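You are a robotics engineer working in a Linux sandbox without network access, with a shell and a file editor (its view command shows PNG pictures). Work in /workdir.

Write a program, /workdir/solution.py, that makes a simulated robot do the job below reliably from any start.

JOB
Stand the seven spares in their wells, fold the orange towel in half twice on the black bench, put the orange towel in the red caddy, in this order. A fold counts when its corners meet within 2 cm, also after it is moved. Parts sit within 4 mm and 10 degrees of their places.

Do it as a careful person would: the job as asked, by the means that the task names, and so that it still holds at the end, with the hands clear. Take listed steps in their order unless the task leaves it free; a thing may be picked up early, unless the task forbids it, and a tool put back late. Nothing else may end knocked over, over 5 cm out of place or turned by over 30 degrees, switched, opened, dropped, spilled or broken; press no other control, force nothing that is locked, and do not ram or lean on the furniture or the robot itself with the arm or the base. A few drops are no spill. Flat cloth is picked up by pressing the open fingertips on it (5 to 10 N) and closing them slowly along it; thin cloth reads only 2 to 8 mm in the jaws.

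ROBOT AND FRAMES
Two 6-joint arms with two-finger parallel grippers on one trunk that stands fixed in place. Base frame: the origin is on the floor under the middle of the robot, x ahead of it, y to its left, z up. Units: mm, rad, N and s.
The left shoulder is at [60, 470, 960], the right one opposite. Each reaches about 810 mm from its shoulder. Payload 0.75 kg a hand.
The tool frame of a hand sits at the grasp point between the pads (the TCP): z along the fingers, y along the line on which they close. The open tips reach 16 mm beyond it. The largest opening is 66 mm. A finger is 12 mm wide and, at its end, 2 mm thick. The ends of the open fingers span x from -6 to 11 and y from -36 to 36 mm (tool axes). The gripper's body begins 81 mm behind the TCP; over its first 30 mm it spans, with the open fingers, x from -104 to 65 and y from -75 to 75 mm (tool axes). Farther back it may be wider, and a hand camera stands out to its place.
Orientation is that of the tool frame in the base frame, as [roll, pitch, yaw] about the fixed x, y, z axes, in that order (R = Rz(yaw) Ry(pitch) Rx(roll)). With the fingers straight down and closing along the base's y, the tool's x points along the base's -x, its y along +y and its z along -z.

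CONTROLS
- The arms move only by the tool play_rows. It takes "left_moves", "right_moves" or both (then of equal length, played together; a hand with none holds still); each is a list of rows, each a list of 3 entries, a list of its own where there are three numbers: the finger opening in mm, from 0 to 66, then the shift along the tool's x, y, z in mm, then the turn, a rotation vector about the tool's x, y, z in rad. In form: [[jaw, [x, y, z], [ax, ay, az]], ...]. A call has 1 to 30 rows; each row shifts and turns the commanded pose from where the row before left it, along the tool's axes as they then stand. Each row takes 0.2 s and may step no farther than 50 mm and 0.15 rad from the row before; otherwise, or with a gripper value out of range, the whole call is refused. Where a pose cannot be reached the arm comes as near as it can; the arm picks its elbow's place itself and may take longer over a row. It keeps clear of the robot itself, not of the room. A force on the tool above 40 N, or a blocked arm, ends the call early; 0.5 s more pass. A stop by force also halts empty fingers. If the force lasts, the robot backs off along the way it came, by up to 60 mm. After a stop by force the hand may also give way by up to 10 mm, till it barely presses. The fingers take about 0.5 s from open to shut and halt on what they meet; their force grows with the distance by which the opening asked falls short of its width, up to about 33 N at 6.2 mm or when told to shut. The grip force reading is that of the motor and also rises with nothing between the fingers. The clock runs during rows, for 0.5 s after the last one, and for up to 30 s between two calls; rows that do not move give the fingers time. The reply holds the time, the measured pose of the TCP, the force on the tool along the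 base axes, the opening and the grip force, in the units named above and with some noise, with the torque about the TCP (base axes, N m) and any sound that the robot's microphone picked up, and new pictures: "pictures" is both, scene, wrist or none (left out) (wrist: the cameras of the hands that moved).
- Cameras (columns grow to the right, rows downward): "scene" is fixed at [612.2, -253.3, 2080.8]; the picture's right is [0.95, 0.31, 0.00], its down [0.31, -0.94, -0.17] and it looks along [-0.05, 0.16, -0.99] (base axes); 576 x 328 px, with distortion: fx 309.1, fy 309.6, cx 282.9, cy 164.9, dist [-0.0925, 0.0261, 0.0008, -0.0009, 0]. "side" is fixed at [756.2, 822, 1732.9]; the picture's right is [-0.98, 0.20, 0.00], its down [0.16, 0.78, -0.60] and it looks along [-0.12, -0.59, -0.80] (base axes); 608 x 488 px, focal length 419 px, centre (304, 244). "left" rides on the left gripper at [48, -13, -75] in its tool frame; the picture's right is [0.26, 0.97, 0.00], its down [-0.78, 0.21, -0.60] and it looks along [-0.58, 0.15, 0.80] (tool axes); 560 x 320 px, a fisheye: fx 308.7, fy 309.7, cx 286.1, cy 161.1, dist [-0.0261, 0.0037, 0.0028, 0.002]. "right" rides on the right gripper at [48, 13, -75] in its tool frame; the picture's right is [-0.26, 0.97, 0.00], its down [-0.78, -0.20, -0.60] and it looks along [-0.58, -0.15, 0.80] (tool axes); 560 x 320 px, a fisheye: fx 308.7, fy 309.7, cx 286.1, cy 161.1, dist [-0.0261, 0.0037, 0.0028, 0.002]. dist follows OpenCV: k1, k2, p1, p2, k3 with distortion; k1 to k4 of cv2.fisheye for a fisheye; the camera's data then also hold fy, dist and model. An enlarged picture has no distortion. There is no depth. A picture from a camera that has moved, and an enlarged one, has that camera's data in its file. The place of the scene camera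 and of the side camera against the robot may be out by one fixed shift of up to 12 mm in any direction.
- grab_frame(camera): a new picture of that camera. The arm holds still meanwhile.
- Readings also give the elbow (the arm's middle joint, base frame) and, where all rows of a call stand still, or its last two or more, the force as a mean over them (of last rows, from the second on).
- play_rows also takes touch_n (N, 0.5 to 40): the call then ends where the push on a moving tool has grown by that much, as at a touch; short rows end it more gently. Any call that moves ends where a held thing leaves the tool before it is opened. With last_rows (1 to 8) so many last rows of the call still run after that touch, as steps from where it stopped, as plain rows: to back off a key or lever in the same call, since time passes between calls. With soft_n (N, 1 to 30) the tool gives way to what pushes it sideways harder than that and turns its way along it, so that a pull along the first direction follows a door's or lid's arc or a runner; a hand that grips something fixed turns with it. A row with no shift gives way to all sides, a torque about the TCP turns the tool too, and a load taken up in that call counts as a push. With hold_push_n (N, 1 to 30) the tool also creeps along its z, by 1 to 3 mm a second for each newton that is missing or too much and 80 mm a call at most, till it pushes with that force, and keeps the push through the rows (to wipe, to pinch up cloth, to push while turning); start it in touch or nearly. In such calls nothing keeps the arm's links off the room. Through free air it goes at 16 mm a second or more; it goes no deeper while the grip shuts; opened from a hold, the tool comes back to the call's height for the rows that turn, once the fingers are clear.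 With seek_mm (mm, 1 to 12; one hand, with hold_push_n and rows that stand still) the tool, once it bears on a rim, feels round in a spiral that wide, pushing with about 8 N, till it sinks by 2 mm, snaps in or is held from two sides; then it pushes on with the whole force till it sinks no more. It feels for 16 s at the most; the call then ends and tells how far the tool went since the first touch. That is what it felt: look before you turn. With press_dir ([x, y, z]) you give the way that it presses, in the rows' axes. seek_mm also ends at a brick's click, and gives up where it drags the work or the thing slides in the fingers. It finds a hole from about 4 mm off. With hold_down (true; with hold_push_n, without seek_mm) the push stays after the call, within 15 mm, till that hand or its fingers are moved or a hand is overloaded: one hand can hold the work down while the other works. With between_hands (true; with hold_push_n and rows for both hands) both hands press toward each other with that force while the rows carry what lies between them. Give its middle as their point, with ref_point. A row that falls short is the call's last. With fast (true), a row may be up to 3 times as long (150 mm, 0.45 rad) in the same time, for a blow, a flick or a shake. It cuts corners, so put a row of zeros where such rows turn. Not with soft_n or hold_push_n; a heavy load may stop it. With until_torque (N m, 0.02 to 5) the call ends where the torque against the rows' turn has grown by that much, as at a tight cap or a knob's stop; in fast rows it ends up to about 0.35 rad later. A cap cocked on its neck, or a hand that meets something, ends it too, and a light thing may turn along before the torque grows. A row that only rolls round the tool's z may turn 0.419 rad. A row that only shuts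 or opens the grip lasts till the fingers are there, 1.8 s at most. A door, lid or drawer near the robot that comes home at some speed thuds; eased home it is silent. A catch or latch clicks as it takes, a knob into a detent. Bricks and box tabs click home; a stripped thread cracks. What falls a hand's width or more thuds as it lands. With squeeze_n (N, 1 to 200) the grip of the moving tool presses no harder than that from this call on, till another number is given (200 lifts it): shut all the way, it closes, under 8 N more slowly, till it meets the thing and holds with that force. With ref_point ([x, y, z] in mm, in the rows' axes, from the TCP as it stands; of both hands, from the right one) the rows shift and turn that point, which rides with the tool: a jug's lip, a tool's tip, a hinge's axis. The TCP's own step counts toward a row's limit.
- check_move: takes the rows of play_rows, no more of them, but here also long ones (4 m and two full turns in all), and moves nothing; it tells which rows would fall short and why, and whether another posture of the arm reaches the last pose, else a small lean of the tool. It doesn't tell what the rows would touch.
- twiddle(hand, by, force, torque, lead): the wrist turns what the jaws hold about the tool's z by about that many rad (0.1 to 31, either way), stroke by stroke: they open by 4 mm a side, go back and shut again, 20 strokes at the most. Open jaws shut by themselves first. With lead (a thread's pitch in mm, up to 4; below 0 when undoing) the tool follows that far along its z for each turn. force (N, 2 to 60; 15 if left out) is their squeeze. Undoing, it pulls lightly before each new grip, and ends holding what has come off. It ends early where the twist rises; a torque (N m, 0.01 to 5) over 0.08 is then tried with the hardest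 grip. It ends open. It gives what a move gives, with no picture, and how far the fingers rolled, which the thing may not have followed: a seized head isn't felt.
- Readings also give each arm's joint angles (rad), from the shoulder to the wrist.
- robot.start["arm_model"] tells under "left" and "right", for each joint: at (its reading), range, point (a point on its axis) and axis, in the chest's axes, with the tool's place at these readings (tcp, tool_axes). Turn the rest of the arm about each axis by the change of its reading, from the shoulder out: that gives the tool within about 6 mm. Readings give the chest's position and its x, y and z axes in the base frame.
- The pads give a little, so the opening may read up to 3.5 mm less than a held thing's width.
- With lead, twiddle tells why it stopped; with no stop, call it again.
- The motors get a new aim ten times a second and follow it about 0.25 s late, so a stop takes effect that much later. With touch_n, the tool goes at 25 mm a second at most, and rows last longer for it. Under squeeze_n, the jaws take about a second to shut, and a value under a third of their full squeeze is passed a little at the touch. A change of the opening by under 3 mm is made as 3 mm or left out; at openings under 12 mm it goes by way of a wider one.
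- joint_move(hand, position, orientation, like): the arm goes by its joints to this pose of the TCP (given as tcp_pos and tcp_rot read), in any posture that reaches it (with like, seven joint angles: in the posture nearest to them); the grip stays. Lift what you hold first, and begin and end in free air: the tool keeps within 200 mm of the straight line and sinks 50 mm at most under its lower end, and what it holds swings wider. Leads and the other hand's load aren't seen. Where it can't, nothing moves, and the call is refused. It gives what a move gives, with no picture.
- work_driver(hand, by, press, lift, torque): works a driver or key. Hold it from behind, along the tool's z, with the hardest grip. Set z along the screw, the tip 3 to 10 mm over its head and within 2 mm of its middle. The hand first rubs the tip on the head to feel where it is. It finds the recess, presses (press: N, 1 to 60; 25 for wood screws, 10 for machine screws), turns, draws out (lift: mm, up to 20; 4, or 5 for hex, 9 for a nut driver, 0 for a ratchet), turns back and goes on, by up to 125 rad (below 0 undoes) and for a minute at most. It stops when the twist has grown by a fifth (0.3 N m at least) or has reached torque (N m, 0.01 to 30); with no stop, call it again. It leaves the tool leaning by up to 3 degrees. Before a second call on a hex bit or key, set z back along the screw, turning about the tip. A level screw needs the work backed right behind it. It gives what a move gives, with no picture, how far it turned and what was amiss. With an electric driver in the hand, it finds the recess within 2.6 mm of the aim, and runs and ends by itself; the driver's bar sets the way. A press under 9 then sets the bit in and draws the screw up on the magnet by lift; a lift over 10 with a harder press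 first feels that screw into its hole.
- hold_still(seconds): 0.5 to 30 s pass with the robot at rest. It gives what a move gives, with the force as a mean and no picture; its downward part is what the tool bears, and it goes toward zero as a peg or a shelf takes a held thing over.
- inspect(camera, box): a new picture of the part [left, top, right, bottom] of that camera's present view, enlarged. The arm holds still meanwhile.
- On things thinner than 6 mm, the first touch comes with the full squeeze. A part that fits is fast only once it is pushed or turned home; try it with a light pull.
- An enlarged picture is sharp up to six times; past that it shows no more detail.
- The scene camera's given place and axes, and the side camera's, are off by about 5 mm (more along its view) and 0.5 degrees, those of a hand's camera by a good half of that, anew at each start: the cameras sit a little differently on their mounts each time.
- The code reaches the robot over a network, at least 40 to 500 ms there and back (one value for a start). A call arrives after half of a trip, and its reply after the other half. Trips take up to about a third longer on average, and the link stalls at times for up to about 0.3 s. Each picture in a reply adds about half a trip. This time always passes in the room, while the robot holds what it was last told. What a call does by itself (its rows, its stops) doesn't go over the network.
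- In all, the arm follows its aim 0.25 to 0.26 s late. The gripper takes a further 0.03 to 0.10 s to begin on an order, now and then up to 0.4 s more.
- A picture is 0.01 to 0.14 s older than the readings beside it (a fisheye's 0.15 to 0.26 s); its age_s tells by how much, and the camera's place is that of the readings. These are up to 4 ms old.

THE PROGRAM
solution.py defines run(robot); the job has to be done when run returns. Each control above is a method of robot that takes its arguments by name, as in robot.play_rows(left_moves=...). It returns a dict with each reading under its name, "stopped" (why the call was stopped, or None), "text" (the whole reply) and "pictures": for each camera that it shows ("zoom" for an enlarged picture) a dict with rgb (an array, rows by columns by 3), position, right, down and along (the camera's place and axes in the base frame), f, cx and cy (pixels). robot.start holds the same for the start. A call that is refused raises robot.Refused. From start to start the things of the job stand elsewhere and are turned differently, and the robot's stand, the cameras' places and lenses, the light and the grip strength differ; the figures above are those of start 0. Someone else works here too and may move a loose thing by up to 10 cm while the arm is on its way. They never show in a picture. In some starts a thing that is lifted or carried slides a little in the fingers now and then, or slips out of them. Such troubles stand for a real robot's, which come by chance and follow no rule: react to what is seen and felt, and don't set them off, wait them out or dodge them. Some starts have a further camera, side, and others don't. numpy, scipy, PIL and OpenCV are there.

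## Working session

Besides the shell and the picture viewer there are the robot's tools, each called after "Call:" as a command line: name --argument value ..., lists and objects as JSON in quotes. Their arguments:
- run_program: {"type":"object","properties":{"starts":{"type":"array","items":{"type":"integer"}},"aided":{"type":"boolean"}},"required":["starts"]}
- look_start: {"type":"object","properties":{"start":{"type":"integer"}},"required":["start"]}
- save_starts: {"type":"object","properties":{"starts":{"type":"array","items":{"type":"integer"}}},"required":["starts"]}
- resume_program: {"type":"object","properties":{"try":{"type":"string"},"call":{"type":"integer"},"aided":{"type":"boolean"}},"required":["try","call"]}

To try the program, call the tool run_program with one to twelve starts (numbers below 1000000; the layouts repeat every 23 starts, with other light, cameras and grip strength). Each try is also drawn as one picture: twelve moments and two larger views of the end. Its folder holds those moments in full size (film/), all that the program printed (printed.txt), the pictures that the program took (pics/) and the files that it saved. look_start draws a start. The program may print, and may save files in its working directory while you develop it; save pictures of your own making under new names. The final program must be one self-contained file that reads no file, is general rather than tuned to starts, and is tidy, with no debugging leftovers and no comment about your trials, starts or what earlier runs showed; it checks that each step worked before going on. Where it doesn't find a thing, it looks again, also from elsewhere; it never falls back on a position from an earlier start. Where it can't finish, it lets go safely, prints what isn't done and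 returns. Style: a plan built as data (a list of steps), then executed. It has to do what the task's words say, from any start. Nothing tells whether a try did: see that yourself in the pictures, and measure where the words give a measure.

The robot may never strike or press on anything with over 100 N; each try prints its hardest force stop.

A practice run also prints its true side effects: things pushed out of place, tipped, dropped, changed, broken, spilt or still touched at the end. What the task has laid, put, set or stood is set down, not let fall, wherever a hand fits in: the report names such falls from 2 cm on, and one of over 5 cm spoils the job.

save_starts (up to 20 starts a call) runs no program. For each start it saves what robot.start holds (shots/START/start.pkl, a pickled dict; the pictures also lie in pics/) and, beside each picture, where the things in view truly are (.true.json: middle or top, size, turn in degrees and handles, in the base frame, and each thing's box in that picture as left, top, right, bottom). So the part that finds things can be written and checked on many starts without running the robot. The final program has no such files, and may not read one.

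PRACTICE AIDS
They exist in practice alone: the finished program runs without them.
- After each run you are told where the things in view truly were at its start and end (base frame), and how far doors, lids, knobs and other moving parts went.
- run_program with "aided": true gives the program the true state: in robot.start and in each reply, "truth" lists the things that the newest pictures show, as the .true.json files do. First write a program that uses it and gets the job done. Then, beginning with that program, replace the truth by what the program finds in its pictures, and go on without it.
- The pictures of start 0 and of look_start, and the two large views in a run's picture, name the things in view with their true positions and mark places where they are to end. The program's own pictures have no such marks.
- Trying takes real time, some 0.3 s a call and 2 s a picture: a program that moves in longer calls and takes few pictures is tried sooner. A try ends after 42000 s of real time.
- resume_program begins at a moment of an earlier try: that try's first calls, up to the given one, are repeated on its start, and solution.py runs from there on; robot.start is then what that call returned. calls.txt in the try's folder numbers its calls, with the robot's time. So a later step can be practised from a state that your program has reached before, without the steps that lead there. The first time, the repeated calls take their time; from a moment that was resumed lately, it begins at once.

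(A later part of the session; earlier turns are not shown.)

Call:
run_program --starts '[266,267,268,269,270,271,272,273,274,275,276,277]'

```text
start 266: the program ran to its end; ended at 1192 s after 606 calls; force stops 0; side effects: none; picture: runs/088_start266/film.png
truly, at the start (base frame, mm): grease pot middle [488.0, 455.0, 770.0], turned 32.0 degrees; small descaler bottle middle [412.0, 583.0, 788.0], turned 100.0 degrees; yellow thermostat carton middle [469.0, 321.0, 781.0], turned -99.0 degrees; drain valve middle [610.0, 460.0, 775.0], turned -4.0 degrees; anode rod middle [392.0, 468.0, 795.0], turned -104.0 degrees; sealant stick middle [548.0, 486.0, 782.0], turned -2.0 degrees; blue lamp carton middle [270.0, 334.0, 774.0], turned 144.0 degrees; orange towel middle [499.0, 82.0, 751.0], its own corners [[385.0, -126.0, 749.0], [637.0, -108.0, 752.0], [608.0, 289.0, 749.0], [364.0, 272.0, 749.0]], 96% lying open; black bench top [616.0, 57.0, 746.0], turned -85.0 degrees; red caddy top [515.0, -349.0, 750.0], turned -85.0 degrees; red caddy middle [512.0, -313.0, 761.0], turned -85.0 degrees
truly, at the end (base frame, mm): grease pot middle [642.0, -191.0, 774.0], turned -29.0 degrees; small descaler bottle middle [589.0, -195.0, 792.0], turned 44.0 degrees; yellow thermostat carton middle [541.0, -199.0, 785.0], turned 95.0 degrees; drain valve middle [495.0, -203.0, 778.0], turned -53.0 degrees; anode rod middle [450.0, -208.0, 799.0], turned 170.0 degrees; sealant stick middle [407.0, -212.0, 786.0], turned -89.0 degrees; blue lamp carton middle [362.0, -215.0, 778.0], turned -175.0 degrees; orange towel middle [510.0, -349.0, 762.0], its own corners [[403.0, -317.0, 758.0], [406.0, -312.0, 753.0], [408.0, -316.0, 771.0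], [399.0, -318.0, 766.0]], 27% lying open; black bench top [616.0, 57.0, 746.0], turned -85.0 degrees; red caddy top [515.0, -349.0, 750.0], turned -85.0 degrees
The job is done.

start 267: the program ran to its end; ended at 1009 s after 665 calls; force stops 0; side effects: none; picture: runs/088_start267/film.png
truly, at the start (base frame, mm): grease pot middle [398.0, 328.0, 766.0], turned 32.0 degrees; small descaler bottle middle [536.0, 499.0, 784.0], turned 172.0 degrees; yellow thermostat carton middle [472.0, 599.0, 777.0], turned 177.0 degrees; drain valve middle [461.0, 368.0, 770.0], turned 48.0 degrees; anode rod middle [294.0, 340.0, 791.0], turned -89.0 degrees; sealant stick middle [619.0, 226.0, 778.0], turned 8.0 degrees; blue lamp carton middle [447.0, 537.0, 770.0], turned 163.0 degrees; orange towel middle [422.0, 102.0, 747.0], its own corners [[328.0, -115.0, 745.0], [577.0, -74.0, 748.0], [511.0, 318.0, 745.0], [270.0, 279.0, 745.0]], 96% lying open; black bench top [619.0, 60.0, 742.0], turned -83.0 degrees; red caddy top [530.0, -349.0, 746.0], turned -83.0 degrees; red caddy middle [526.0, -313.0, 757.0], turned -83.0 degrees
truly, at the end (base frame, mm): grease pot middle [651.0, -186.0, 770.0], turned -39.0 degrees; small descaler bottle middle [598.0, -193.0, 788.0], turned 87.0 degrees; yellow thermostat carton middle [552.0, -197.0, 781.0], turned 96.0 degrees; drain valve middle [504.0, -203.0, 774.0], turned -21.0 degrees; anode rod middle [461.0, -208.0, 795.0], turned -143.0 degrees; sealant stick middle [418.0, -213.0, 782.0], turned -77.0 degrees; blue lamp carton middle [373.0, -217.0, 774.0], turned 97.0 degrees; orange towel middle [370.0, 96.0, 744.0], its own corners [[312.0, -114.0, 745.0], [557.0, -40.0, 748.0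], [389.0, 316.0, 745.0], [239.0, 208.0, 660.0]], 84% lying open; black bench top [619.0, 60.0, 742.0], turned -83.0 degrees; red caddy top [530.0, -348.0, 746.0], turned -83.0 degrees
While trying to fold the towel in half along its length: the fingers caught a wrinkle
While trying to fold the towel in half along its length: the fingers caught a wrinkle
While trying to fold the towel in half along its length: the towel doesn't lie flat
While trying to fold the towel in half along its length: the towel doesn't lie flat
While trying to fold the towel in half along its length: the towel doesn't lie flat
While trying to fold the towel in half along its length: the towel doesn't lie flat
While trying to fold the towel in half along its length: the towel doesn't lie flat
While trying to fold the towel in half along its length: the towel doesn't lie flat
Stopped: the towel doesn't lie open. Not done: fold the towel in half along its length; fold the towel in half across; square the towel's corners; put the towel in the caddy; square the towel's corners in the caddy; check that the spares still stand in their wells.

start 268: the program ran to its end; ended at 1115 s after 606 calls; force stops 0; side effects: none; picture: runs/088_start268/film.png
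truly, at the start (base frame, mm): grease pot middle [548.0, 589.0, 773.0], turned -31.0 degrees; small descaler bottle middle [595.0, 360.0, 791.0], turned -78.0 degrees; yellow thermostat carton middle [412.0, 525.0, 784.0], turned 11.0 degrees; drain valve middle [259.0, 412.0, 777.0], turned 122.0 degrees; anode rod middle [277.0, 485.0, 797.0], turned -101.0 degrees; sealant stick middle [393.0, 339.0, 785.0], turned 38.0 degrees; blue lamp carton middle [329.0, 410.0, 776.0], turned 105.0 degrees; orange towel middle [441.0, 66.0, 753.0], its own corners [[328.0, -143.0, 752.0], [580.0, -123.0, 754.0], [548.0, 273.0, 752.0], [304.0, 255.0, 752.0]], 95% lying open; black bench top [549.0, 47.0, 749.0], turned -86.0 degrees; red caddy top [439.0, -356.0, 753.0], turned -86.0 degrees; red caddy middle [437.0, -320.0, 764.0], turned -86.0 degrees
truly, at the end (base frame, mm): grease pot middle [569.0, -200.0, 777.0], turned -131.0 degrees; small descaler bottle middle [516.0, -204.0, 795.0], turned -149.0 degrees; yellow thermostat carton middle [467.0, -206.0, 788.0], turned -87.0 degrees; drain valve middle [422.0, -209.0, 781.0], turned 34.0 degrees; anode rod middle [376.0, -212.0, 801.0], turned -172.0 degrees; sealant stick middle [334.0, -215.0, 789.0], turned -49.0 degrees; blue lamp carton middle [288.0, -219.0, 780.0], turned 6.0 degrees; orange towel middle [439.0, -348.0, 765.0], its own corners [[332.0, -317.0, 762.0], [333.0, -318.0, 756.0], [341.0, -305.0, 773.0], [331.0, -313.0, 769.0]], 27% lying open; black bench top [549.0, 47.0, 749.0], turned -86.0 degrees; red caddy top [439.0, -356.0, 753.0], turned -86.0 degrees; red caddy middle [437.0, -320.0, 764.0], turned -86.0 degrees
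The job is done.

start 269: the program ran to its end; ended at 1304 s after 770 calls; force stops 0; side effects: none; picture: runs/088_start269/film.png
truly, at the start (base frame, mm): grease pot middle [526.0, 411.0, 773.0], turned 21.0 degrees; small descaler bottle middle [477.0, 337.0, 791.0], turned 155.0 degrees; yellow thermostat carton middle [586.0, 277.0, 784.0], turned 13.0 degrees; drain valve middle [336.0, 286.0, 777.0], turned -19.0 degrees; anode rod middle [386.0, 355.0, 797.0], turned -59.0 degrees; sealant stick middle [493.0, 263.0, 785.0], turned -97.0 degrees; blue lamp carton middle [386.0, 251.0, 776.0], turned -53.0 degrees; orange towel middle [482.0, -49.0, 753.0], its own corners [[363.0, -254.0, 752.0], [616.0, -242.0, 754.0], [596.0, 156.0, 752.0], [352.0, 145.0, 752.0]], 97% lying open; black bench top [612.0, -85.0, 749.0], turned -94.0 degrees; red caddy top [450.0, -471.0, 753.0], turned -94.0 degrees
truly, at the end (base frame, mm): grease pot middle [599.0, -333.0, 777.0], turned -29.0 degrees; small descaler bottle middle [546.0, -329.0, 795.0], turned 148.0 degrees; yellow thermostat carton middle [497.0, -326.0, 788.0], turned -93.0 degrees; drain valve middle [452.0, -323.0, 781.0], turned -110.0 degrees; anode rod middle [407.0, -320.0, 801.0], turned -106.0 degrees; sealant stick middle [362.0, -317.0, 789.0], turned -173.0 degrees; blue lamp carton middle [320.0, -313.0, 780.0], turned 176.0 degrees; orange towel middle [450.0, -469.0, 764.0], its own corners [[352.0, -412.0, 761.0], [353.0, -410.0, 756.0], [358.0, -414.0, 773.0], [347.0, -416.0, 768.0]], 27% lying open; black bench top [612.0, -85.0, 749.0], turned -94.0 degrees; red caddy top [450.0, -470.0, 753.0], turned -94.0 degrees
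While trying to stand the descaler bottle in its well: the left hand lost its hold
While trying to stand the lamp carton in its well: the lamp carton slid in the fingers
The job is done.

start 270: the program ran to its end; ended at 895 s after 594 calls; force stops 0; side effects: none; picture: runs/088_start270/film.png
truly, at the start (base frame, mm): grease pot middle [552.0, 302.0, 766.0], turned -140.0 degrees; small descaler bottle middle [655.0, 334.0, 784.0], turned 134.0 degrees; yellow thermostat carton middle [291.0, 328.0, 777.0], turned 167.0 degrees; drain valve middle [283.0, 494.0, 770.0], turned -38.0 degrees; anode rod middle [440.0, 411.0, 791.0], turned -90.0 degrees; sealant stick middle [350.0, 363.0, 778.0], turned -79.0 degrees; blue lamp carton middle [420.0, 305.0, 770.0], turned 10.0 degrees; orange towel middle [441.0, 38.0, 747.0], its own corners [[326.0, -169.0, 745.0], [578.0, -152.0, 747.0], [550.0, 245.0, 745.0], [307.0, 229.0, 745.0]], 97% lying open; black bench top [592.0, 18.0, 742.0], turned -89.0 degrees; red caddy top [463.0, -379.0, 746.0], turned -89.0 degrees; red caddy middle [462.0, -343.0, 757.0], turned -89.0 degrees
truly, at the end (base frame, mm): grease pot middle [600.0, -230.0, 770.0], turned 130.0 degrees; small descaler bottle middle [547.0, -230.0, 788.0], turned 60.0 degrees; yellow thermostat carton middle [498.0, -231.0, 781.0], turned 90.0 degrees; drain valve middle [452.0, -232.0, 774.0], turned -180.0 degrees; anode rod middle [408.0, -232.0, 795.0], turned -149.0 degrees; sealant stick middle [365.0, -233.0, 782.0], turned -165.0 degrees; blue lamp carton middle [319.0, -235.0, 774.0], turned -89.0 degrees; orange towel middle [460.0, -376.0, 758.0], its own corners [[358.0, -325.0, 755.0], [360.0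, -330.0, 749.0], [366.0, -327.0, 767.0], [358.0, -324.0, 761.0]], 27% lying open; black bench top [592.0, 18.0, 742.0], turned -89.0 degrees; red caddy top [463.0, -379.0, 746.0], turned -89.0 degrees
The job is done.

start 271: the program ran to its end; ended at 1400 s after 676 calls; force stops 0; side effects: none; picture: runs/088_start271/film.png
truly, at the start (base frame, mm): grease pot middle [375.0, 302.0, 772.0], turned 30.0 degrees; small descaler bottle middle [510.0, 275.0, 790.0], turned -123.0 degrees; yellow thermostat carton middle [714.0, 372.0, 783.0], turned 113.0 degrees; drain valve middle [599.0, 342.0, 776.0], turned 36.0 degrees; anode rod middle [473.0, 405.0, 796.0], turned -57.0 degrees; sealant stick middle [689.0, 470.0, 784.0], turned -57.0 degrees; blue lamp carton middle [659.0, 407.0, 775.0], turned -156.0 degrees; orange towel middle [561.0, 32.0, 752.0], its own corners [[396.0, -138.0, 751.0], [644.0, -187.0, 753.0], [720.0, 203.0, 751.0], [481.0, 252.0, 751.0]], 97% lying open; black bench top [668.0, -28.0, 748.0], turned -94.0 degrees; red caddy top [507.0, -414.0, 752.0], turned -94.0 degrees; red caddy middle [509.0, -378.0, 763.0], turned -94.0 degrees
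truly, at the end (base frame, mm): grease pot middle [656.0, -276.0, 776.0], turned -19.0 degrees; small descaler bottle middle [602.0, -273.0, 794.0], turned 174.0 degrees; yellow thermostat carton middle [556.0, -270.0, 787.0], turned 86.0 degrees; drain valve middle [509.0, -266.0, 780.0], turned -58.0 degrees; anode rod middle [464.0, -263.0, 800.0], turned -134.0 degrees; sealant stick middle [421.0, -259.0, 788.0], turned -150.0 degrees; blue lamp carton middle [377.0, -257.0, 779.0], turned 86.0 degrees; orange towel middle [502.0, -407.0, 763.0], its own corners [[407.0, -353.0, 760.0], [404.0, -353.0, 755.0], [411.0, -357.0, 772.0], [397.0, -363.0, 769.0]], 26% lying open; black bench top [668.0, -28.0, 748.0], turned -94.0 degrees; red caddy top [507.0, -414.0, 752.0], turned -94.0 degrees
While trying to fold the towel in half along its length: the towel isn't where it was seen
While trying to fold the towel in half along its length: the towel isn't where it was seen
While trying to fold the towel in half along its length: the towel isn't where it was seen
The job is done.

start 272: the program ran to its end; ended at 1262 s after 616 calls; force stops 0; side effects: none; picture: runs/088_start272/film.png
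truly, at the start (base frame, mm): grease pot middle [622.0, 350.0, 773.0], turned 98.0 degrees; small descaler bottle middle [346.0, 362.0, 791.0], turned 58.0 degrees; yellow thermostat carton middle [492.0, 305.0, 784.0], turned -144.0 degrees; drain valve middle [408.0, 294.0, 777.0], turned -60.0 degrees; anode rod middle [404.0, 416.0, 798.0], turned -100.0 degrees; sealant stick middle [730.0, 275.0, 785.0], turned 158.0 degrees; blue lamp carton middle [509.0, 367.0, 777.0], turned -144.0 degrees; orange towel middle [454.0, 7.0, 754.0], its own corners [[295.0, -169.0, 752.0], [544.0, -209.0, 754.0], [607.0, 184.0, 752.0], [366.0, 223.0, 752.0]], 97% lying open; black bench top [608.0, -71.0, 749.0], turned -95.0 degrees; red caddy top [441.0, -454.0, 753.0], turned -95.0 degrees; red caddy middle [444.0, -418.0, 764.0], turned -95.0 degrees
truly, at the end (base frame, mm): grease pot middle [592.0, -318.0, 777.0], turned 18.0 degrees; small descaler bottle middle [538.0, -315.0, 795.0], turned 9.0 degrees; yellow thermostat carton middle [491.0, -311.0, 788.0], turned 85.0 degrees; drain valve middle [445.0, -306.0, 781.0], turned -125.0 degrees; anode rod middle [400.0, -303.0, 802.0], turned -145.0 degrees; sealant stick middle [357.0, -299.0, 789.0], turned 110.0 degrees; blue lamp carton middle [313.0, -296.0, 781.0], turned 176.0 degrees; orange towel middle [438.0, -447.0, 767.0], its own corners [[345.0, -400.0, 763.0], [345.0, -400.0, 756.0], [347.0, -396.0, 774.0], [333.0, -412.0, 781.0]], 26% lying open; black bench top [608.0, -71.0, 749.0], turned -95.0 degrees; red caddy top [441.0, -454.0, 753.0], turned -95.0 degrees
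The job is done.

start 273: the program ran to its end; ended at 1049 s after 677 calls; force stops 0; side effects: none; picture: runs/088_start273/film.png
truly, at the start (base frame, mm): grease pot middle [466.0, 427.0, 766.0], turned 89.0 degrees; small descaler bottle middle [300.0, 301.0, 784.0], turned -124.0 degrees; yellow thermostat carton middle [675.0, 263.0, 777.0], turned 85.0 degrees; drain valve middle [367.0, 259.0, 771.0], turned -80.0 degrees; anode rod middle [346.0, 382.0, 791.0], turned -103.0 degrees; sealant stick middle [263.0, 476.0, 778.0], turned -113.0 degrees; blue lamp carton middle [653.0, 347.0, 770.0], turned 88.0 degrees; orange towel middle [405.0, 42.0, 747.0], its own corners [[284.0, -161.0, 745.0], [536.0, -152.0, 748.0], [521.0, 245.0, 745.0], [277.0, 237.0, 745.0]], 97% lying open; black bench top [533.0, -14.0, 742.0], turned -92.0 degrees; red caddy top [384.0, -405.0, 746.0], turned -92.0 degrees; red caddy middle [385.0, -369.0, 757.0], turned -92.0 degrees
truly, at the end (base frame, mm): grease pot middle [529.0, -263.0, 770.0], turned 12.0 degrees; small descaler bottle middle [475.0, -261.0, 788.0], turned 174.0 degrees; yellow thermostat carton middle [428.0, -259.0, 781.0], turned -92.0 degrees; drain valve middle [380.0, -258.0, 774.0], turned -128.0 degrees; anode rod middle [336.0, -256.0, 795.0], turned 180.0 degrees; sealant stick middle [293.0, -254.0, 782.0], turned -180.0 degrees; blue lamp carton middle [248.0, -253.0, 774.0], turned 0.0 degrees; orange towel middle [383.0, -405.0, 758.0], its own corners [[288.0, -355.0, 755.0], [287.0, -354.0, 749.0], [291.0, -352.0, 767.0], [273.0, -356.0, 762.0]], 26% lying open; black bench top [533.0, -14.0, 742.0], turned -92.0 degrees; red caddy top [384.0,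 -405.0, 746.0], turned -92.0 degrees; red caddy middle [385.0, -369.0, 757.0], turned -92.0 degrees
While trying to stand the sealant stick in its well: the left hand lost its hold
The job is done.

start 274: the program ran to its end; ended at 548 s after 312 calls; force stops 0; side effects: none; picture: runs/088_start274/film.png
truly, at the start (base frame, mm): grease pot middle [592.0, -853.0, 771.0], turned -93.0 degrees; small descaler bottle middle [698.0, -532.0, 789.0], turned -75.0 degrees; yellow thermostat carton middle [566.0, -739.0, 782.0], turned -38.0 degrees; drain valve middle [485.0, -598.0, 775.0], turned -102.0 degrees; anode rod middle [396.0, -545.0, 796.0], turned -165.0 degrees; sealant stick middle [651.0, -728.0, 783.0], turned -132.0 degrees; blue lamp carton middle [400.0, -626.0, 775.0], turned 73.0 degrees; orange towel middle [299.0, -833.0, 752.0], its own corners [[68.0, -889.0, 750.0], [250.0, -1063.0, 752.0], [525.0, -773.0, 750.0], [349.0, -605.0, 750.0]], 97% lying open; black bench top [370.0, -971.0, 747.0], turned -138.0 degrees; red caddy top [-14.0, -1137.0, 751.0], turned -138.0 degrees; red caddy middle [13.0, -1113.0, 762.0], turned -138.0 degrees
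truly, at the end (base frame, mm): grease pot middle [186.0, -1141.0, 775.0], turned -156.0 degrees; small descaler bottle middle [152.0, -1103.0, 793.0], turned -152.0 degrees; yellow thermostat carton middle [120.0, -1068.0, 786.0], turned -138.0 degrees; drain valve middle [88.0, -1033.0, 779.0], turned -167.0 degrees; anode rod middle [58.0, -999.0, 800.0], turned 133.0 degrees; sealant stick middle [29.0, -967.0, 787.0], turned -180.0 degrees; blue lamp carton middle [-1.0, -934.0, 779.0], turned 43.0 degrees; orange towel middle [299.0, -833.0, 752.0], its own corners [[68.0, -889.0, 750.0], [250.0, -1063.0, 752.0], [525.0, -773.0, 750.0], [349.0, -605.0, 750.0]], 97% lying open; black bench top [370.0, -971.0, 747.0], turned -138.0 degrees; red caddy top [-14.0, -1137.0, 751.0], turned -138.0 degrees
Stopped: only one hand reaches the towel. Not done: fold the towel in half along its length; fold the towel in half across; square the towel's corners; put the towel in the caddy; square the towel's corners in the caddy; check that the spares still stand in their wells.

start 275: the program ran to its end; ended at 1256 s after 895 calls; force stops 0; side effects: none; picture: runs/088_start275/film.png
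truly, at the start (base frame, mm): grease pot middle [652.0, 312.0, 761.0], turned -127.0 degrees; small descaler bottle middle [695.0, 390.0, 779.0], turned 124.0 degrees; yellow thermostat carton middle [451.0, 407.0, 772.0], turned -94.0 degrees; drain valve middle [582.0, 460.0, 766.0], turned 62.0 degrees; anode rod middle [539.0, 402.0, 786.0], turned -84.0 degrees; sealant stick middle [496.0, 313.0, 773.0], turned 121.0 degrees; blue lamp carton middle [417.0, 506.0, 765.0], turned -98.0 degrees; orange towel middle [464.0, 3.0, 742.0], its own corners [[330.0, -192.0, 740.0], [583.0, -199.0, 743.0], [593.0, 199.0, 740.0], [349.0, 206.0, 740.0]], 97% lying open; black bench top [649.0, -23.0, 738.0], turned -89.0 degrees; red caddy top [520.0, -421.0, 741.0], turned -89.0 degrees; red caddy middle [520.0, -385.0, 752.0], turned -89.0 degrees
truly, at the end (base frame, mm): grease pot middle [187.0, 1.0, 70.0], turned 156.0 degrees; small descaler bottle middle [695.0, 390.0, 779.0], turned 124.0 degrees; yellow thermostat carton middle [451.0, 407.0, 772.0], turned -94.0 degrees; drain valve middle [582.0, 460.0, 766.0], turned 62.0 degrees; anode rod middle [539.0, 402.0, 786.0], turned -84.0 degrees; sealant stick middle [496.0, 313.0, 773.0], turned 121.0 degrees; blue lamp carton middle [417.0, 506.0, 765.0], turned -98.0 degrees; orange towel middle [464.0, 3.0, 742.0], its own corners [[330.0, -192.0, 740.0], [583.0, -199.0, 743.0], [593.0, 199.0, 740.0], [349.0, 206.0, 740.0]], 97% lying open; black bench top [649.0, -23.0, 738.0], turned -89.0 degrees; red caddy top [520.0, -421.0, 741.0], turned -89.0 degrees
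While trying to stand the grease pot in its well: the grease pot isn't where it was seen
While trying to stand the grease pot in its well: the grease pot isn't where it was seen
While trying to stand the grease pot in its well: the grease pot isn't where it was seen
While trying to stand the grease pot in its well: the grease pot isn't where it was seen
While trying to stand the grease pot in its well: the grease pot isn't where it was seen
While trying to stand the grease pot in its well: the grease pot was not found
While trying to stand the grease pot in its well: the grease pot isn't where it was seen
While trying to stand the grease pot in its well: the grease pot isn't where it was seen
While trying to stand the grease pot in its well: the grease pot isn't where it was seen
While trying to stand the grease pot in its well: the grease pot isn't where it was seen
Stopped: it went wrong 10 times. Not done: stand the grease pot in its well; stand the descaler bottle in its well; stand the thermostat carton in its well; stand the drain valve in its well; stand the anode rod in its well; stand the sealant stick in its well; stand the lamp carton in its well; check that all spares stand in their wells; fold the towel in half along its length; fold the towel in half across; square the towel's corners; put the towel in the caddy; square the towel's corners in the caddy; check that the spares still stand in their wells.

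start 276: the program ran to its end; ended at 1103 s after 632 calls; force stops 0; side effects: none; picture: runs/088_start276/film.png
truly, at the start (base frame, mm): grease pot middle [616.0, 390.0, 764.0], turned 169.0 degrees; small descaler bottle middle [665.0, 169.0, 782.0], turned -12.0 degrees; yellow thermostat carton middle [484.0, 342.0, 775.0], turned 51.0 degrees; drain valve middle [375.0, 391.0, 768.0], turned 23.0 degrees; anode rod middle [540.0, 325.0, 788.0], turned -77.0 degrees; sealant stick middle [389.0, 493.0, 776.0], turned 89.0 degrees; blue lamp carton middle [492.0, 274.0, 767.0], turned 52.0 degrees; orange towel middle [505.0, 7.0, 745.0], its own corners [[385.0, -198.0, 743.0], [638.0, -187.0, 745.0], [619.0, 211.0, 743.0], [375.0, 200.0, 743.0]], 97% lying open; black bench top [664.0, -25.0, 740.0], turned -92.0 degrees; red caddy top [513.0, -415.0, 744.0], turned -92.0 degrees
truly, at the end (base frame, mm): grease pot middle [658.0, -273.0, 768.0], turned 121.0 degrees; small descaler bottle middle [606.0, -271.0, 786.0], turned -44.0 degrees; yellow thermostat carton middle [559.0, -269.0, 779.0], turned -92.0 degrees; drain valve middle [511.0, -268.0, 772.0], turned -87.0 degrees; anode rod middle [467.0, -266.0, 792.0], turned -159.0 degrees; sealant stick middle [424.0, -264.0, 780.0], turned 46.0 degrees; blue lamp carton middle [379.0, -262.0, 771.0], turned -1.0 degrees; orange towel middle [512.0, -415.0, 756.0], its own corners [[416.0, -365.0, 752.0], [412.0, -368.0, 747.0], [419.0, -362.0, 764.0], [405.0, -367.0, 759.0]], 27% lying open; black bench top [664.0, -25.0, 740.0], turned -92.0 degrees; red caddy top [513.0, -415.0, 744.0], turned -92.0 degrees
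The job is done.

start 277: the program ran to its end; ended at 777 s after 526 calls; force stops 0; side effects: none; picture: runs/088_start277/film.png
truly, at the start (base frame, mm): grease pot middle [610.0, 338.0, 768.0], turned 177.0 degrees; small descaler bottle middle [305.0, 315.0, 786.0], turned -118.0 degrees; yellow thermostat carton middle [424.0, 337.0, 779.0], turned -13.0 degrees; drain valve middle [415.0, 518.0, 772.0], turned 112.0 degrees; anode rod middle [431.0, 416.0, 793.0], turned -47.0 degrees; sealant stick middle [583.0, 497.0, 780.0], turned -133.0 degrees; blue lamp carton middle [466.0, 515.0, 772.0], turned 95.0 degrees; orange towel middle [422.0, 80.0, 749.0], its own corners [[326.0, -136.0, 747.0], [576.0, -98.0, 749.0], [514.0, 295.0, 747.0], [272.0, 259.0, 747.0]], 97% lying open; black bench top [631.0, 43.0, 744.0], turned -85.0 degrees; red caddy top [530.0, -363.0, 748.0], turned -85.0 degrees; red caddy middle [527.0, -327.0, 759.0], turned -85.0 degrees
truly, at the end (base frame, mm): grease pot middle [657.0, -204.0, 772.0], turned 90.0 degrees; small descaler bottle middle [604.0, -209.0, 790.0], turned -171.0 degrees; yellow thermostat carton middle [556.0, -213.0, 783.0], turned -83.0 degrees; drain valve middle [510.0, -217.0, 776.0], turned 6.0 degrees; anode rod middle [465.0, -220.0, 797.0], turned -102.0 degrees; sealant stick middle [423.0, -225.0, 784.0], turned 131.0 degrees; blue lamp carton middle [377.0, -229.0, 776.0], turned 5.0 degrees; orange towel middle [422.0, 80.0, 749.0], its own corners [[326.0, -136.0, 747.0], [576.0, -98.0, 749.0], [514.0, 295.0, 747.0], [272.0, 259.0, 747.0]], 97% lying open; black bench top [631.0, 43.0, 744.0], turned -85.0 degrees; red caddy top [531.0, -363.0, 748.0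], turned -85.0 degrees
While trying to fold the towel in half along its length: the towel doesn't lie flat
While trying to fold the towel in half along its length: the towel doesn't lie flat
While trying to fold the towel in half along its length: the towel doesn't lie flat
While trying to fold the towel in half along its length: the towel doesn't lie flat
While trying to fold the towel in half along its length: the towel doesn't lie flat
While trying to fold the towel in half along its length: the towel doesn't lie flat
While trying to fold the towel in half along its length: the towel doesn't lie flat
While trying to fold the towel in half along its length: the towel doesn't lie flat
While trying to fold the towel in half along its length: the towel doesn't lie flat
While trying to fold the towel in half along its length: the towel doesn't lie flat
Stopped: it went wrong 10 times. Not done: fold the towel in half along its length; fold the towel in half across; square the towel's corners; put the towel in the caddy; square the towel's corners in the caddy; check that the spares still stand in their wells.
```

```bash
cd /workdir; ls; wc -l src/*.py solution.py; ls runs | tail -15; cat runs/088_start277/printed.txt | head -40
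```

```text
__pycache__
dev
f.sh
g.sh
m.sh
mk.sh
n.sh
pics
runs
shots
solution.py
src
start0
view
    19 src/00_head.py
   169 src/10_geometry.py
   147 src/20_edges.py
   103 src/30_caddy.py
   148 src/35_spares.py
   156 src/37_spotting.py
   173 src/38_cloth.py
    43 src/40_fingers.py
    62 src/50_kinematics.py
   127 src/60_survey.py
   312 src/70_rig.py
   149 src/80_scene.py
   167 src/82_stock.py
   146 src/84_hops.py
   324 src/86_handling.py
   184 src/88_cloth_handling.py
   221 src/90_towel.py
    62 src/95_plan.py
  2664 solution.py
  5376 total
087_start263
087_start264
087_start265
088_start266
088_start267
088_start268
088_start269
088_start270
088_start271
088_start272
088_start273
088_start274
088_start275
088_start276
088_start277
While trying to fold the towel in half along its length: the towel doesn't lie flat
While trying to fold the towel in half along its length: the towel doesn't lie flat
While trying to fold the towel in half along its length: the towel doesn't lie flat
While trying to fold the towel in half along its length: the towel doesn't lie flat
While trying to fold the towel in half along its length: the towel doesn't lie flat
While trying to fold the towel in half along its length: the towel doesn't lie flat
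While trying to fold the towel in half along its length: the towel doesn't lie flat
While trying to fold the towel in half along its length: the towel doesn't lie flat
While trying to fold the towel in half along its length: the towel doesn't lie flat
While trying to fold the towel in half along its length: the towel doesn't lie flat
Stopped: it went wrong 10 times. Not done: fold the towel in half along its length; fold the towel in half across; square the towel's corners; put the towel in the caddy; square the towel's corners in the caddy; check that the spares still stand in their wells.
```

```bash
cd /workdir; cat src/90_towel.py
```

```text
# ---------------------------------------------------------------- folding and stowing the towel

OPEN_TOWEL, HALF_TOWEL, QUARTER_TOWEL = (400.0, 248.0), (395.0, 124.0), (200.0, 129.0)
PINCH_FROM_END = 27.0
PINCH_BIAS = -2.3  # shortens the upper half, which slides forward as it is laid down


def lies_as(towel, size):
    """Whether the towel's outline is a neat rectangle of about this length and width."""
    return abs(towel.length - size[0]) < 22 and np.all(np.abs(towel.widths - size[1]) < 20) and towel.misfit < 1500


def folding_place(work):
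    """Where on the bench the middle of the first fold is to lie: between the arms and clear of the caddy."""
    top, between = work.top, np.mean([arm.link.shoulder for arm in work.arms], axis=0)
    place = at_height(between + 400 * top.across, work.bench)
    place += top.across * max((top.corners[0] - place) @ top.across + 180, 0)
    return place + top.along * max(between[1] + 10 - place[1], np.max((caddy_corners(work.caddy) - place) @ top.along) + 245)


def cloth_middle(work, middle):
    """Where to pinch for equal halves: toward wrinkles that hide cloth, and away from those that a finger would catch."""
    across, offsets = work.towel.across, np.arange(-100.0, 101, 10)
    wrinkles = work.roughness(middle + np.outer(offsets, across)) ** 3
    shift = wrinkles @ (offsets - 55 * np.sign(offsets)) / wrinkles.sum() / 3
    note("wrinkle shift", shift)
    return middle + across * (np.clip(shift, -2, 2) + work.dither(1.0))


def towel_ends(work):
    """For each arm, the near and the far corner of the towel's end on its side, and the way inward from there."""
    if len(work.arms) < 2:
        raise Unfinished("only one hand reaches the towel")
    towel = work.towel
    return list(zip(work.arms, (towel.corners[[3, 2]], towel.corners[:2]), (-towel.along, towel.along)))


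def spread_towel(work):
    """Draws the open towel's near edge toward the robot where a pleat narrows it or its middle line is hard to reach."""
    across, ends = work.top.across, towel_ends(work)

    def ease(pull):
        holds = [(arm, corners.mean(axis=0) + PINCH_FROM_END * inward - pull * across + CLOTH * UP, inward)
                 for arm, corners, inward in ends]
        return min(max(arm.ease(tips_at(hold, inward, 0, pitch)) for pitch in free_pitches(work, hold, inward))
                   for arm, hold, inward in holds)

    pulls = np.arange(0, max(work.top.depth(work.towel.corners).min(), 1), 10)
    pull, strokes = max(pulls, key=lambda pull: min(ease(pull), 0.15)) if ease(0) < 0.02 else 0, {}
    for arm, (near, far), inward in ends:
        pleat = OPEN_TOWEL[1] - length(far - near)
        shift = pull + pleat * (pleat > 18)
        if shift:
            strokes[arm] = near + 30 * across + 40 * inward + CLOTH * UP, inward, -(shift + 20) * across
    note("spread", pull, len(strokes))
    if strokes:
        slide_cloth(work, strokes)
        find_towel(work)


def fold_along(work):
    """Lifts the towel by its middle line, so that its halves hang together, and lays it down again."""
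    rig, across, along = work.rig, work.top.across, work.top.along
    find_towel(work)
    if lies_as(work.towel, HALF_TOWEL):
        return
    if abs(work.towel.length - OPEN_TOWEL[0]) > 30 or work.towel.widths.min() < 170:
        raise Unfinished("the towel doesn't lie open")
    spread_towel(work)
    if not lies_as(work.towel, OPEN_TOWEL):
        raise Mishap("the towel doesn't lie flat")
    ends, holds, routes = towel_ends(work), [], {}
    for arm, corners, inward in ends:
        middle = sight_end(work, arm, corners, inward, CLOTH).mean(axis=0) + PINCH_FROM_END * inward
        holds.append(cloth_middle(work, middle) + PINCH_BIAS * work.towel.across)
    for (arm, _, inward), hold, sign in zip(ends, holds, (-1, 1)):
        end = folding_place(work) - sign * along * (length(holds[0] - holds[1]) / 2 + 5)
        routes[arm] = first_in_reach(arm, (
            [tips_at(hold + rise, inward, 0, pitch) for rise in (CLOTH * UP, 170 * UP - 25 * across - 3 * inward)]
            + [tips_at(end + ahead * across + height * UP, sign * along, sign * min(roll * part, roll), pitch)
               for ahead, height, part in ((-175, 155, 0), (-90, 70, 0.5), (-22, 14, 1), (0, 8, 1), (25, 25, 1), (0, 150, 0))]
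            for pitch in free_pitches(work, hold + CLOTH * UP, inward) for roll in np.arange(0.6, -0.41, -0.1)))
    pinch(work, {arm: route[0] for arm, route in routes.items()})
    if max(arm.width for arm in routes) > MOST_CLOTH and work.attempt < 3:
        raise Mishap("the fingers caught a wrinkle")
    rig.lines({arm: route[1:2] for arm, route in routes.items()})
    rig.lines({arm: route[2:3] for arm, route in routes.items()})
    rig.lines({arm: route[3:6] for arm, route in routes.items()}, touching=True)
    rig.grip(work.arms, 20.0)
    rig.lines({arm: route[6:] for arm, route in routes.items()})
    find_towel(work)
    if not lies_as(work.towel, HALF_TOWEL):
        raise Mishap("the towel's long edges don't meet")


def fold_across(work):
    """Takes the halved towel by its left end, draws it straight and lays that end on the other."""
    rig, arm, view = work.rig, work.arms[0], find_towel(work)
    towel, along, across = work.towel, work.towel.along, work.towel.across
    if lies_as(towel, QUARTER_TOWEL):
        return
    if not lies_as(towel, HALF_TOWEL):
        raise Unfinished("the towel doesn't lie in half")
    work.hem = np.ptp(border_and_stripe(view, towel.corners[3], -along, across, 2 * CLOTH))
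    near, far = sight_end(work, arm, towel.corners[[3, 2]], -along, 2 * CLOTH)
    grip = scoop(work, arm, near, far, -along)
    depth, inset = -grip @ along, grip @ across + 2
    room = np.max((caddy_corners(work.caddy) - towel.corners[0]) @ along) + 210
    drag = along * max(room, 20 - towel.corners[0, 1], 30)
    rig.line(arm, tips_at(near + grip + drag + 22 * across + 20 * UP, across, -0.7), 90.0)
    corners = towel.corners[:2] + drag
    near, far = find_end(rig.zoom(np.vstack([corners, corners + 90 * along]), margin=50), corners, along, 2 * CLOTH, 40)
    work.lower_end, end = near, near + inset * across
    route = first_in_reach(arm, (
        [tips_at(end + back * along + height * UP, across, roll, pitch) for back, height, roll in (
            (290, 100, -0.3), (200, 175, 0.1), (110, 105, 0.25), (depth + 20, 42, lean), (depth + 3, 20, 0),
            (-25, 36, 0), (0, 140, 0))]
        for pitch in np.arange(0, 0.6, 0.04) for lean in (0.6, 0.5, 0.4, 0.3, 0.2)))
    rig.lines({arm: route[:3]})
    rig.lines({arm: route[3:5]}, 60.0, touching=True)
    note("laid", depth, inset, arm.pose.p - route[4].p, arm.width)
    peek(work, arm, 100)
    rig.grip([arm], 36.0)
    rig.line(arm, route[5], 40.0)
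    rig.line(arm, route[6])
    find_towel(work)
    if not lies_as(work.towel, QUARTER_TOWEL):
        raise Mishap("the towel's ends don't meet")


def in_caddy(work):
    """Whether all of the towel lies in the caddy's compartment."""
    corners = work.caddy.inverse()(work.towel.corners)[:, :2]
    return bool(np.all((corners > -CADDY_HALF - 4) & (corners < [CADDY_HALF[0] + 4, RACK_EDGE + 4])))


def open_corner(work):
    """The corner of the folded towel's outline at which its four corners meet, and the ways along and across from there."""
    towel = work.towel
    pointing = work.caddy.R @ [-1, 1, 0] if in_caddy(work) else -towel.along - towel.across
    corner = towel.corners[np.argmax(towel.corners @ pointing)] + UP * CADDY_FLOOR * in_caddy(work)
    return corner, *(axis * np.sign(axis @ (towel.middle - corner)) for axis in (towel.along, towel.across))


def stagger(work):
    """Looks by how much layers stand out beyond others at the folded towel's open end."""
    view = find_towel(work)
    corner, inward, aside = open_corner(work)
    border, stripe = border_and_stripe(view, corner, inward, aside, 4 * CLOTH)
    lower = border if in_caddy(work) else (work.lower_end - corner) @ inward
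    note("stagger", stripe - work.hem - border, lower - border)
    return max(stripe - work.hem, lower) - border


def pat_corner(work):
    """Pats down the layers that a push has raised at the folded towel's open corner."""
    corner, inward, aside = open_corner(work)
    poke(work, rack_arm(work), corner + 14 * aside, inward, (14, 60), (14, 20))
    note("patted", stagger(work))


def square_corners(work, *allowances):
    """Pushes in layers that stand out at the folded towel's open end: once, and deeper, for each allowance that they pass."""
    arm, excess, pushes = rack_arm(work), stagger(work), 0
    while pushes < len(allowances) and excess > allowances[pushes]:
        corner, inward, aside = open_corner(work)
        corner = sight_end(work, arm, np.array([corner, corner + aside * work.towel.widths.mean()]), inward, 4 * CLOTH)[0]
        poke(work, arm, corner + 16 * aside, inward, (-20, 5), (min(excess - 1, 13) + 8 * min(pushes, 1), 5))
        excess, pushes = stagger(work), pushes + 1
    if excess > 19:
        raise Mishap("the towel's corners don't meet")
    if pushes and in_caddy(work):
        pat_corner(work)


def stowing_route(work, arm):
    """Poses that bring the hanging towel over the caddy, lay it down toward the robot and draw the fingers off it."""
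    ahead, facing, end = work.caddy.R[:, 0], -work.caddy.R[:, 1], work.caddy([-75, 20 - GRIP_INSET, CADDY_FLOOR])
    return [rolled(arm, end + x * ahead + height * UP, facing, roll) for x, height, roll in (
        (110, 305, CARRY_ROLL), (190, 200, CARRY_ROLL), (205, 160, 0.2), (140, 90, 0.5), (50, 25, 0.6), (0, 14, 0.6),
        (-48, 30, 0.1), (-48, 130, 0))]


def stow_towel(work):
    """Takes the folded towel by its open end, carries it over the spares and lays it in the caddy the same way up."""
    rig, arm = work.rig, rack_arm(work)
    check_caddy(work)
    find_towel(work)
    towel, along, across = work.towel, work.towel.along, work.towel.across
    if not lies_as(towel, QUARTER_TOWEL):
        raise Unfinished("the towel isn't folded")
    if in_caddy(work):
        return
    route = stowing_route(work, arm)
    near, far = sight_end(work, arm, towel.corners[:2], along, 4 * CLOTH)
    grip = near + scoop(work, arm, near, far, along)
    rig.lines({arm: [rolled(arm, grip + ahead * along + height * UP, across, roll) for ahead, height, roll in
                     ((10, 30, 0.7), (80, 150, CARRY_ROLL), (80, 215, CARRY_ROLL))]}, 70.0)
    rig.follow({arm: arm.swing_to(rolled(arm, grip - 40 * along + 310 * UP, across, CARRY_ROLL), route[0])}, 110.0)
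    peek(work, arm, 200)
    rig.lines({arm: route[1:4]}, 70.0)
    rig.lines({arm: route[4:6]}, 70.0, touching=True)
    peek(work, arm, 170)
    rig.grip([arm], 44.0)
    peek(work, arm, 170)
    rig.line(arm, route[6], 50.0)
    rig.line(arm, route[7])
    find_towel(work)
    if not (in_caddy(work) and lies_as(work.towel, QUARTER_TOWEL)):
        raise Mishap("the towel doesn't lie folded in the caddy")


def lower_towel(work, arms):
    """Brings the hands that hold the towel down to the caddy's floor, if they are over it, or else to the free bench."""
    middle = np.mean([arm.pose.p for arm in arms], axis=0)
    drop = middle[2] - work.bench - 50
    aside = at_height(folding_place(work) - middle, 0) * (work.caddy.inverse()(middle)[1] > RACK_EDGE - 40)
    if drop > 20:
        work.rig.lines({arm: [arm.goal.shifted(aside), arm.goal.shifted(aside - UP * drop)] for arm in arms}, touching=True)
```

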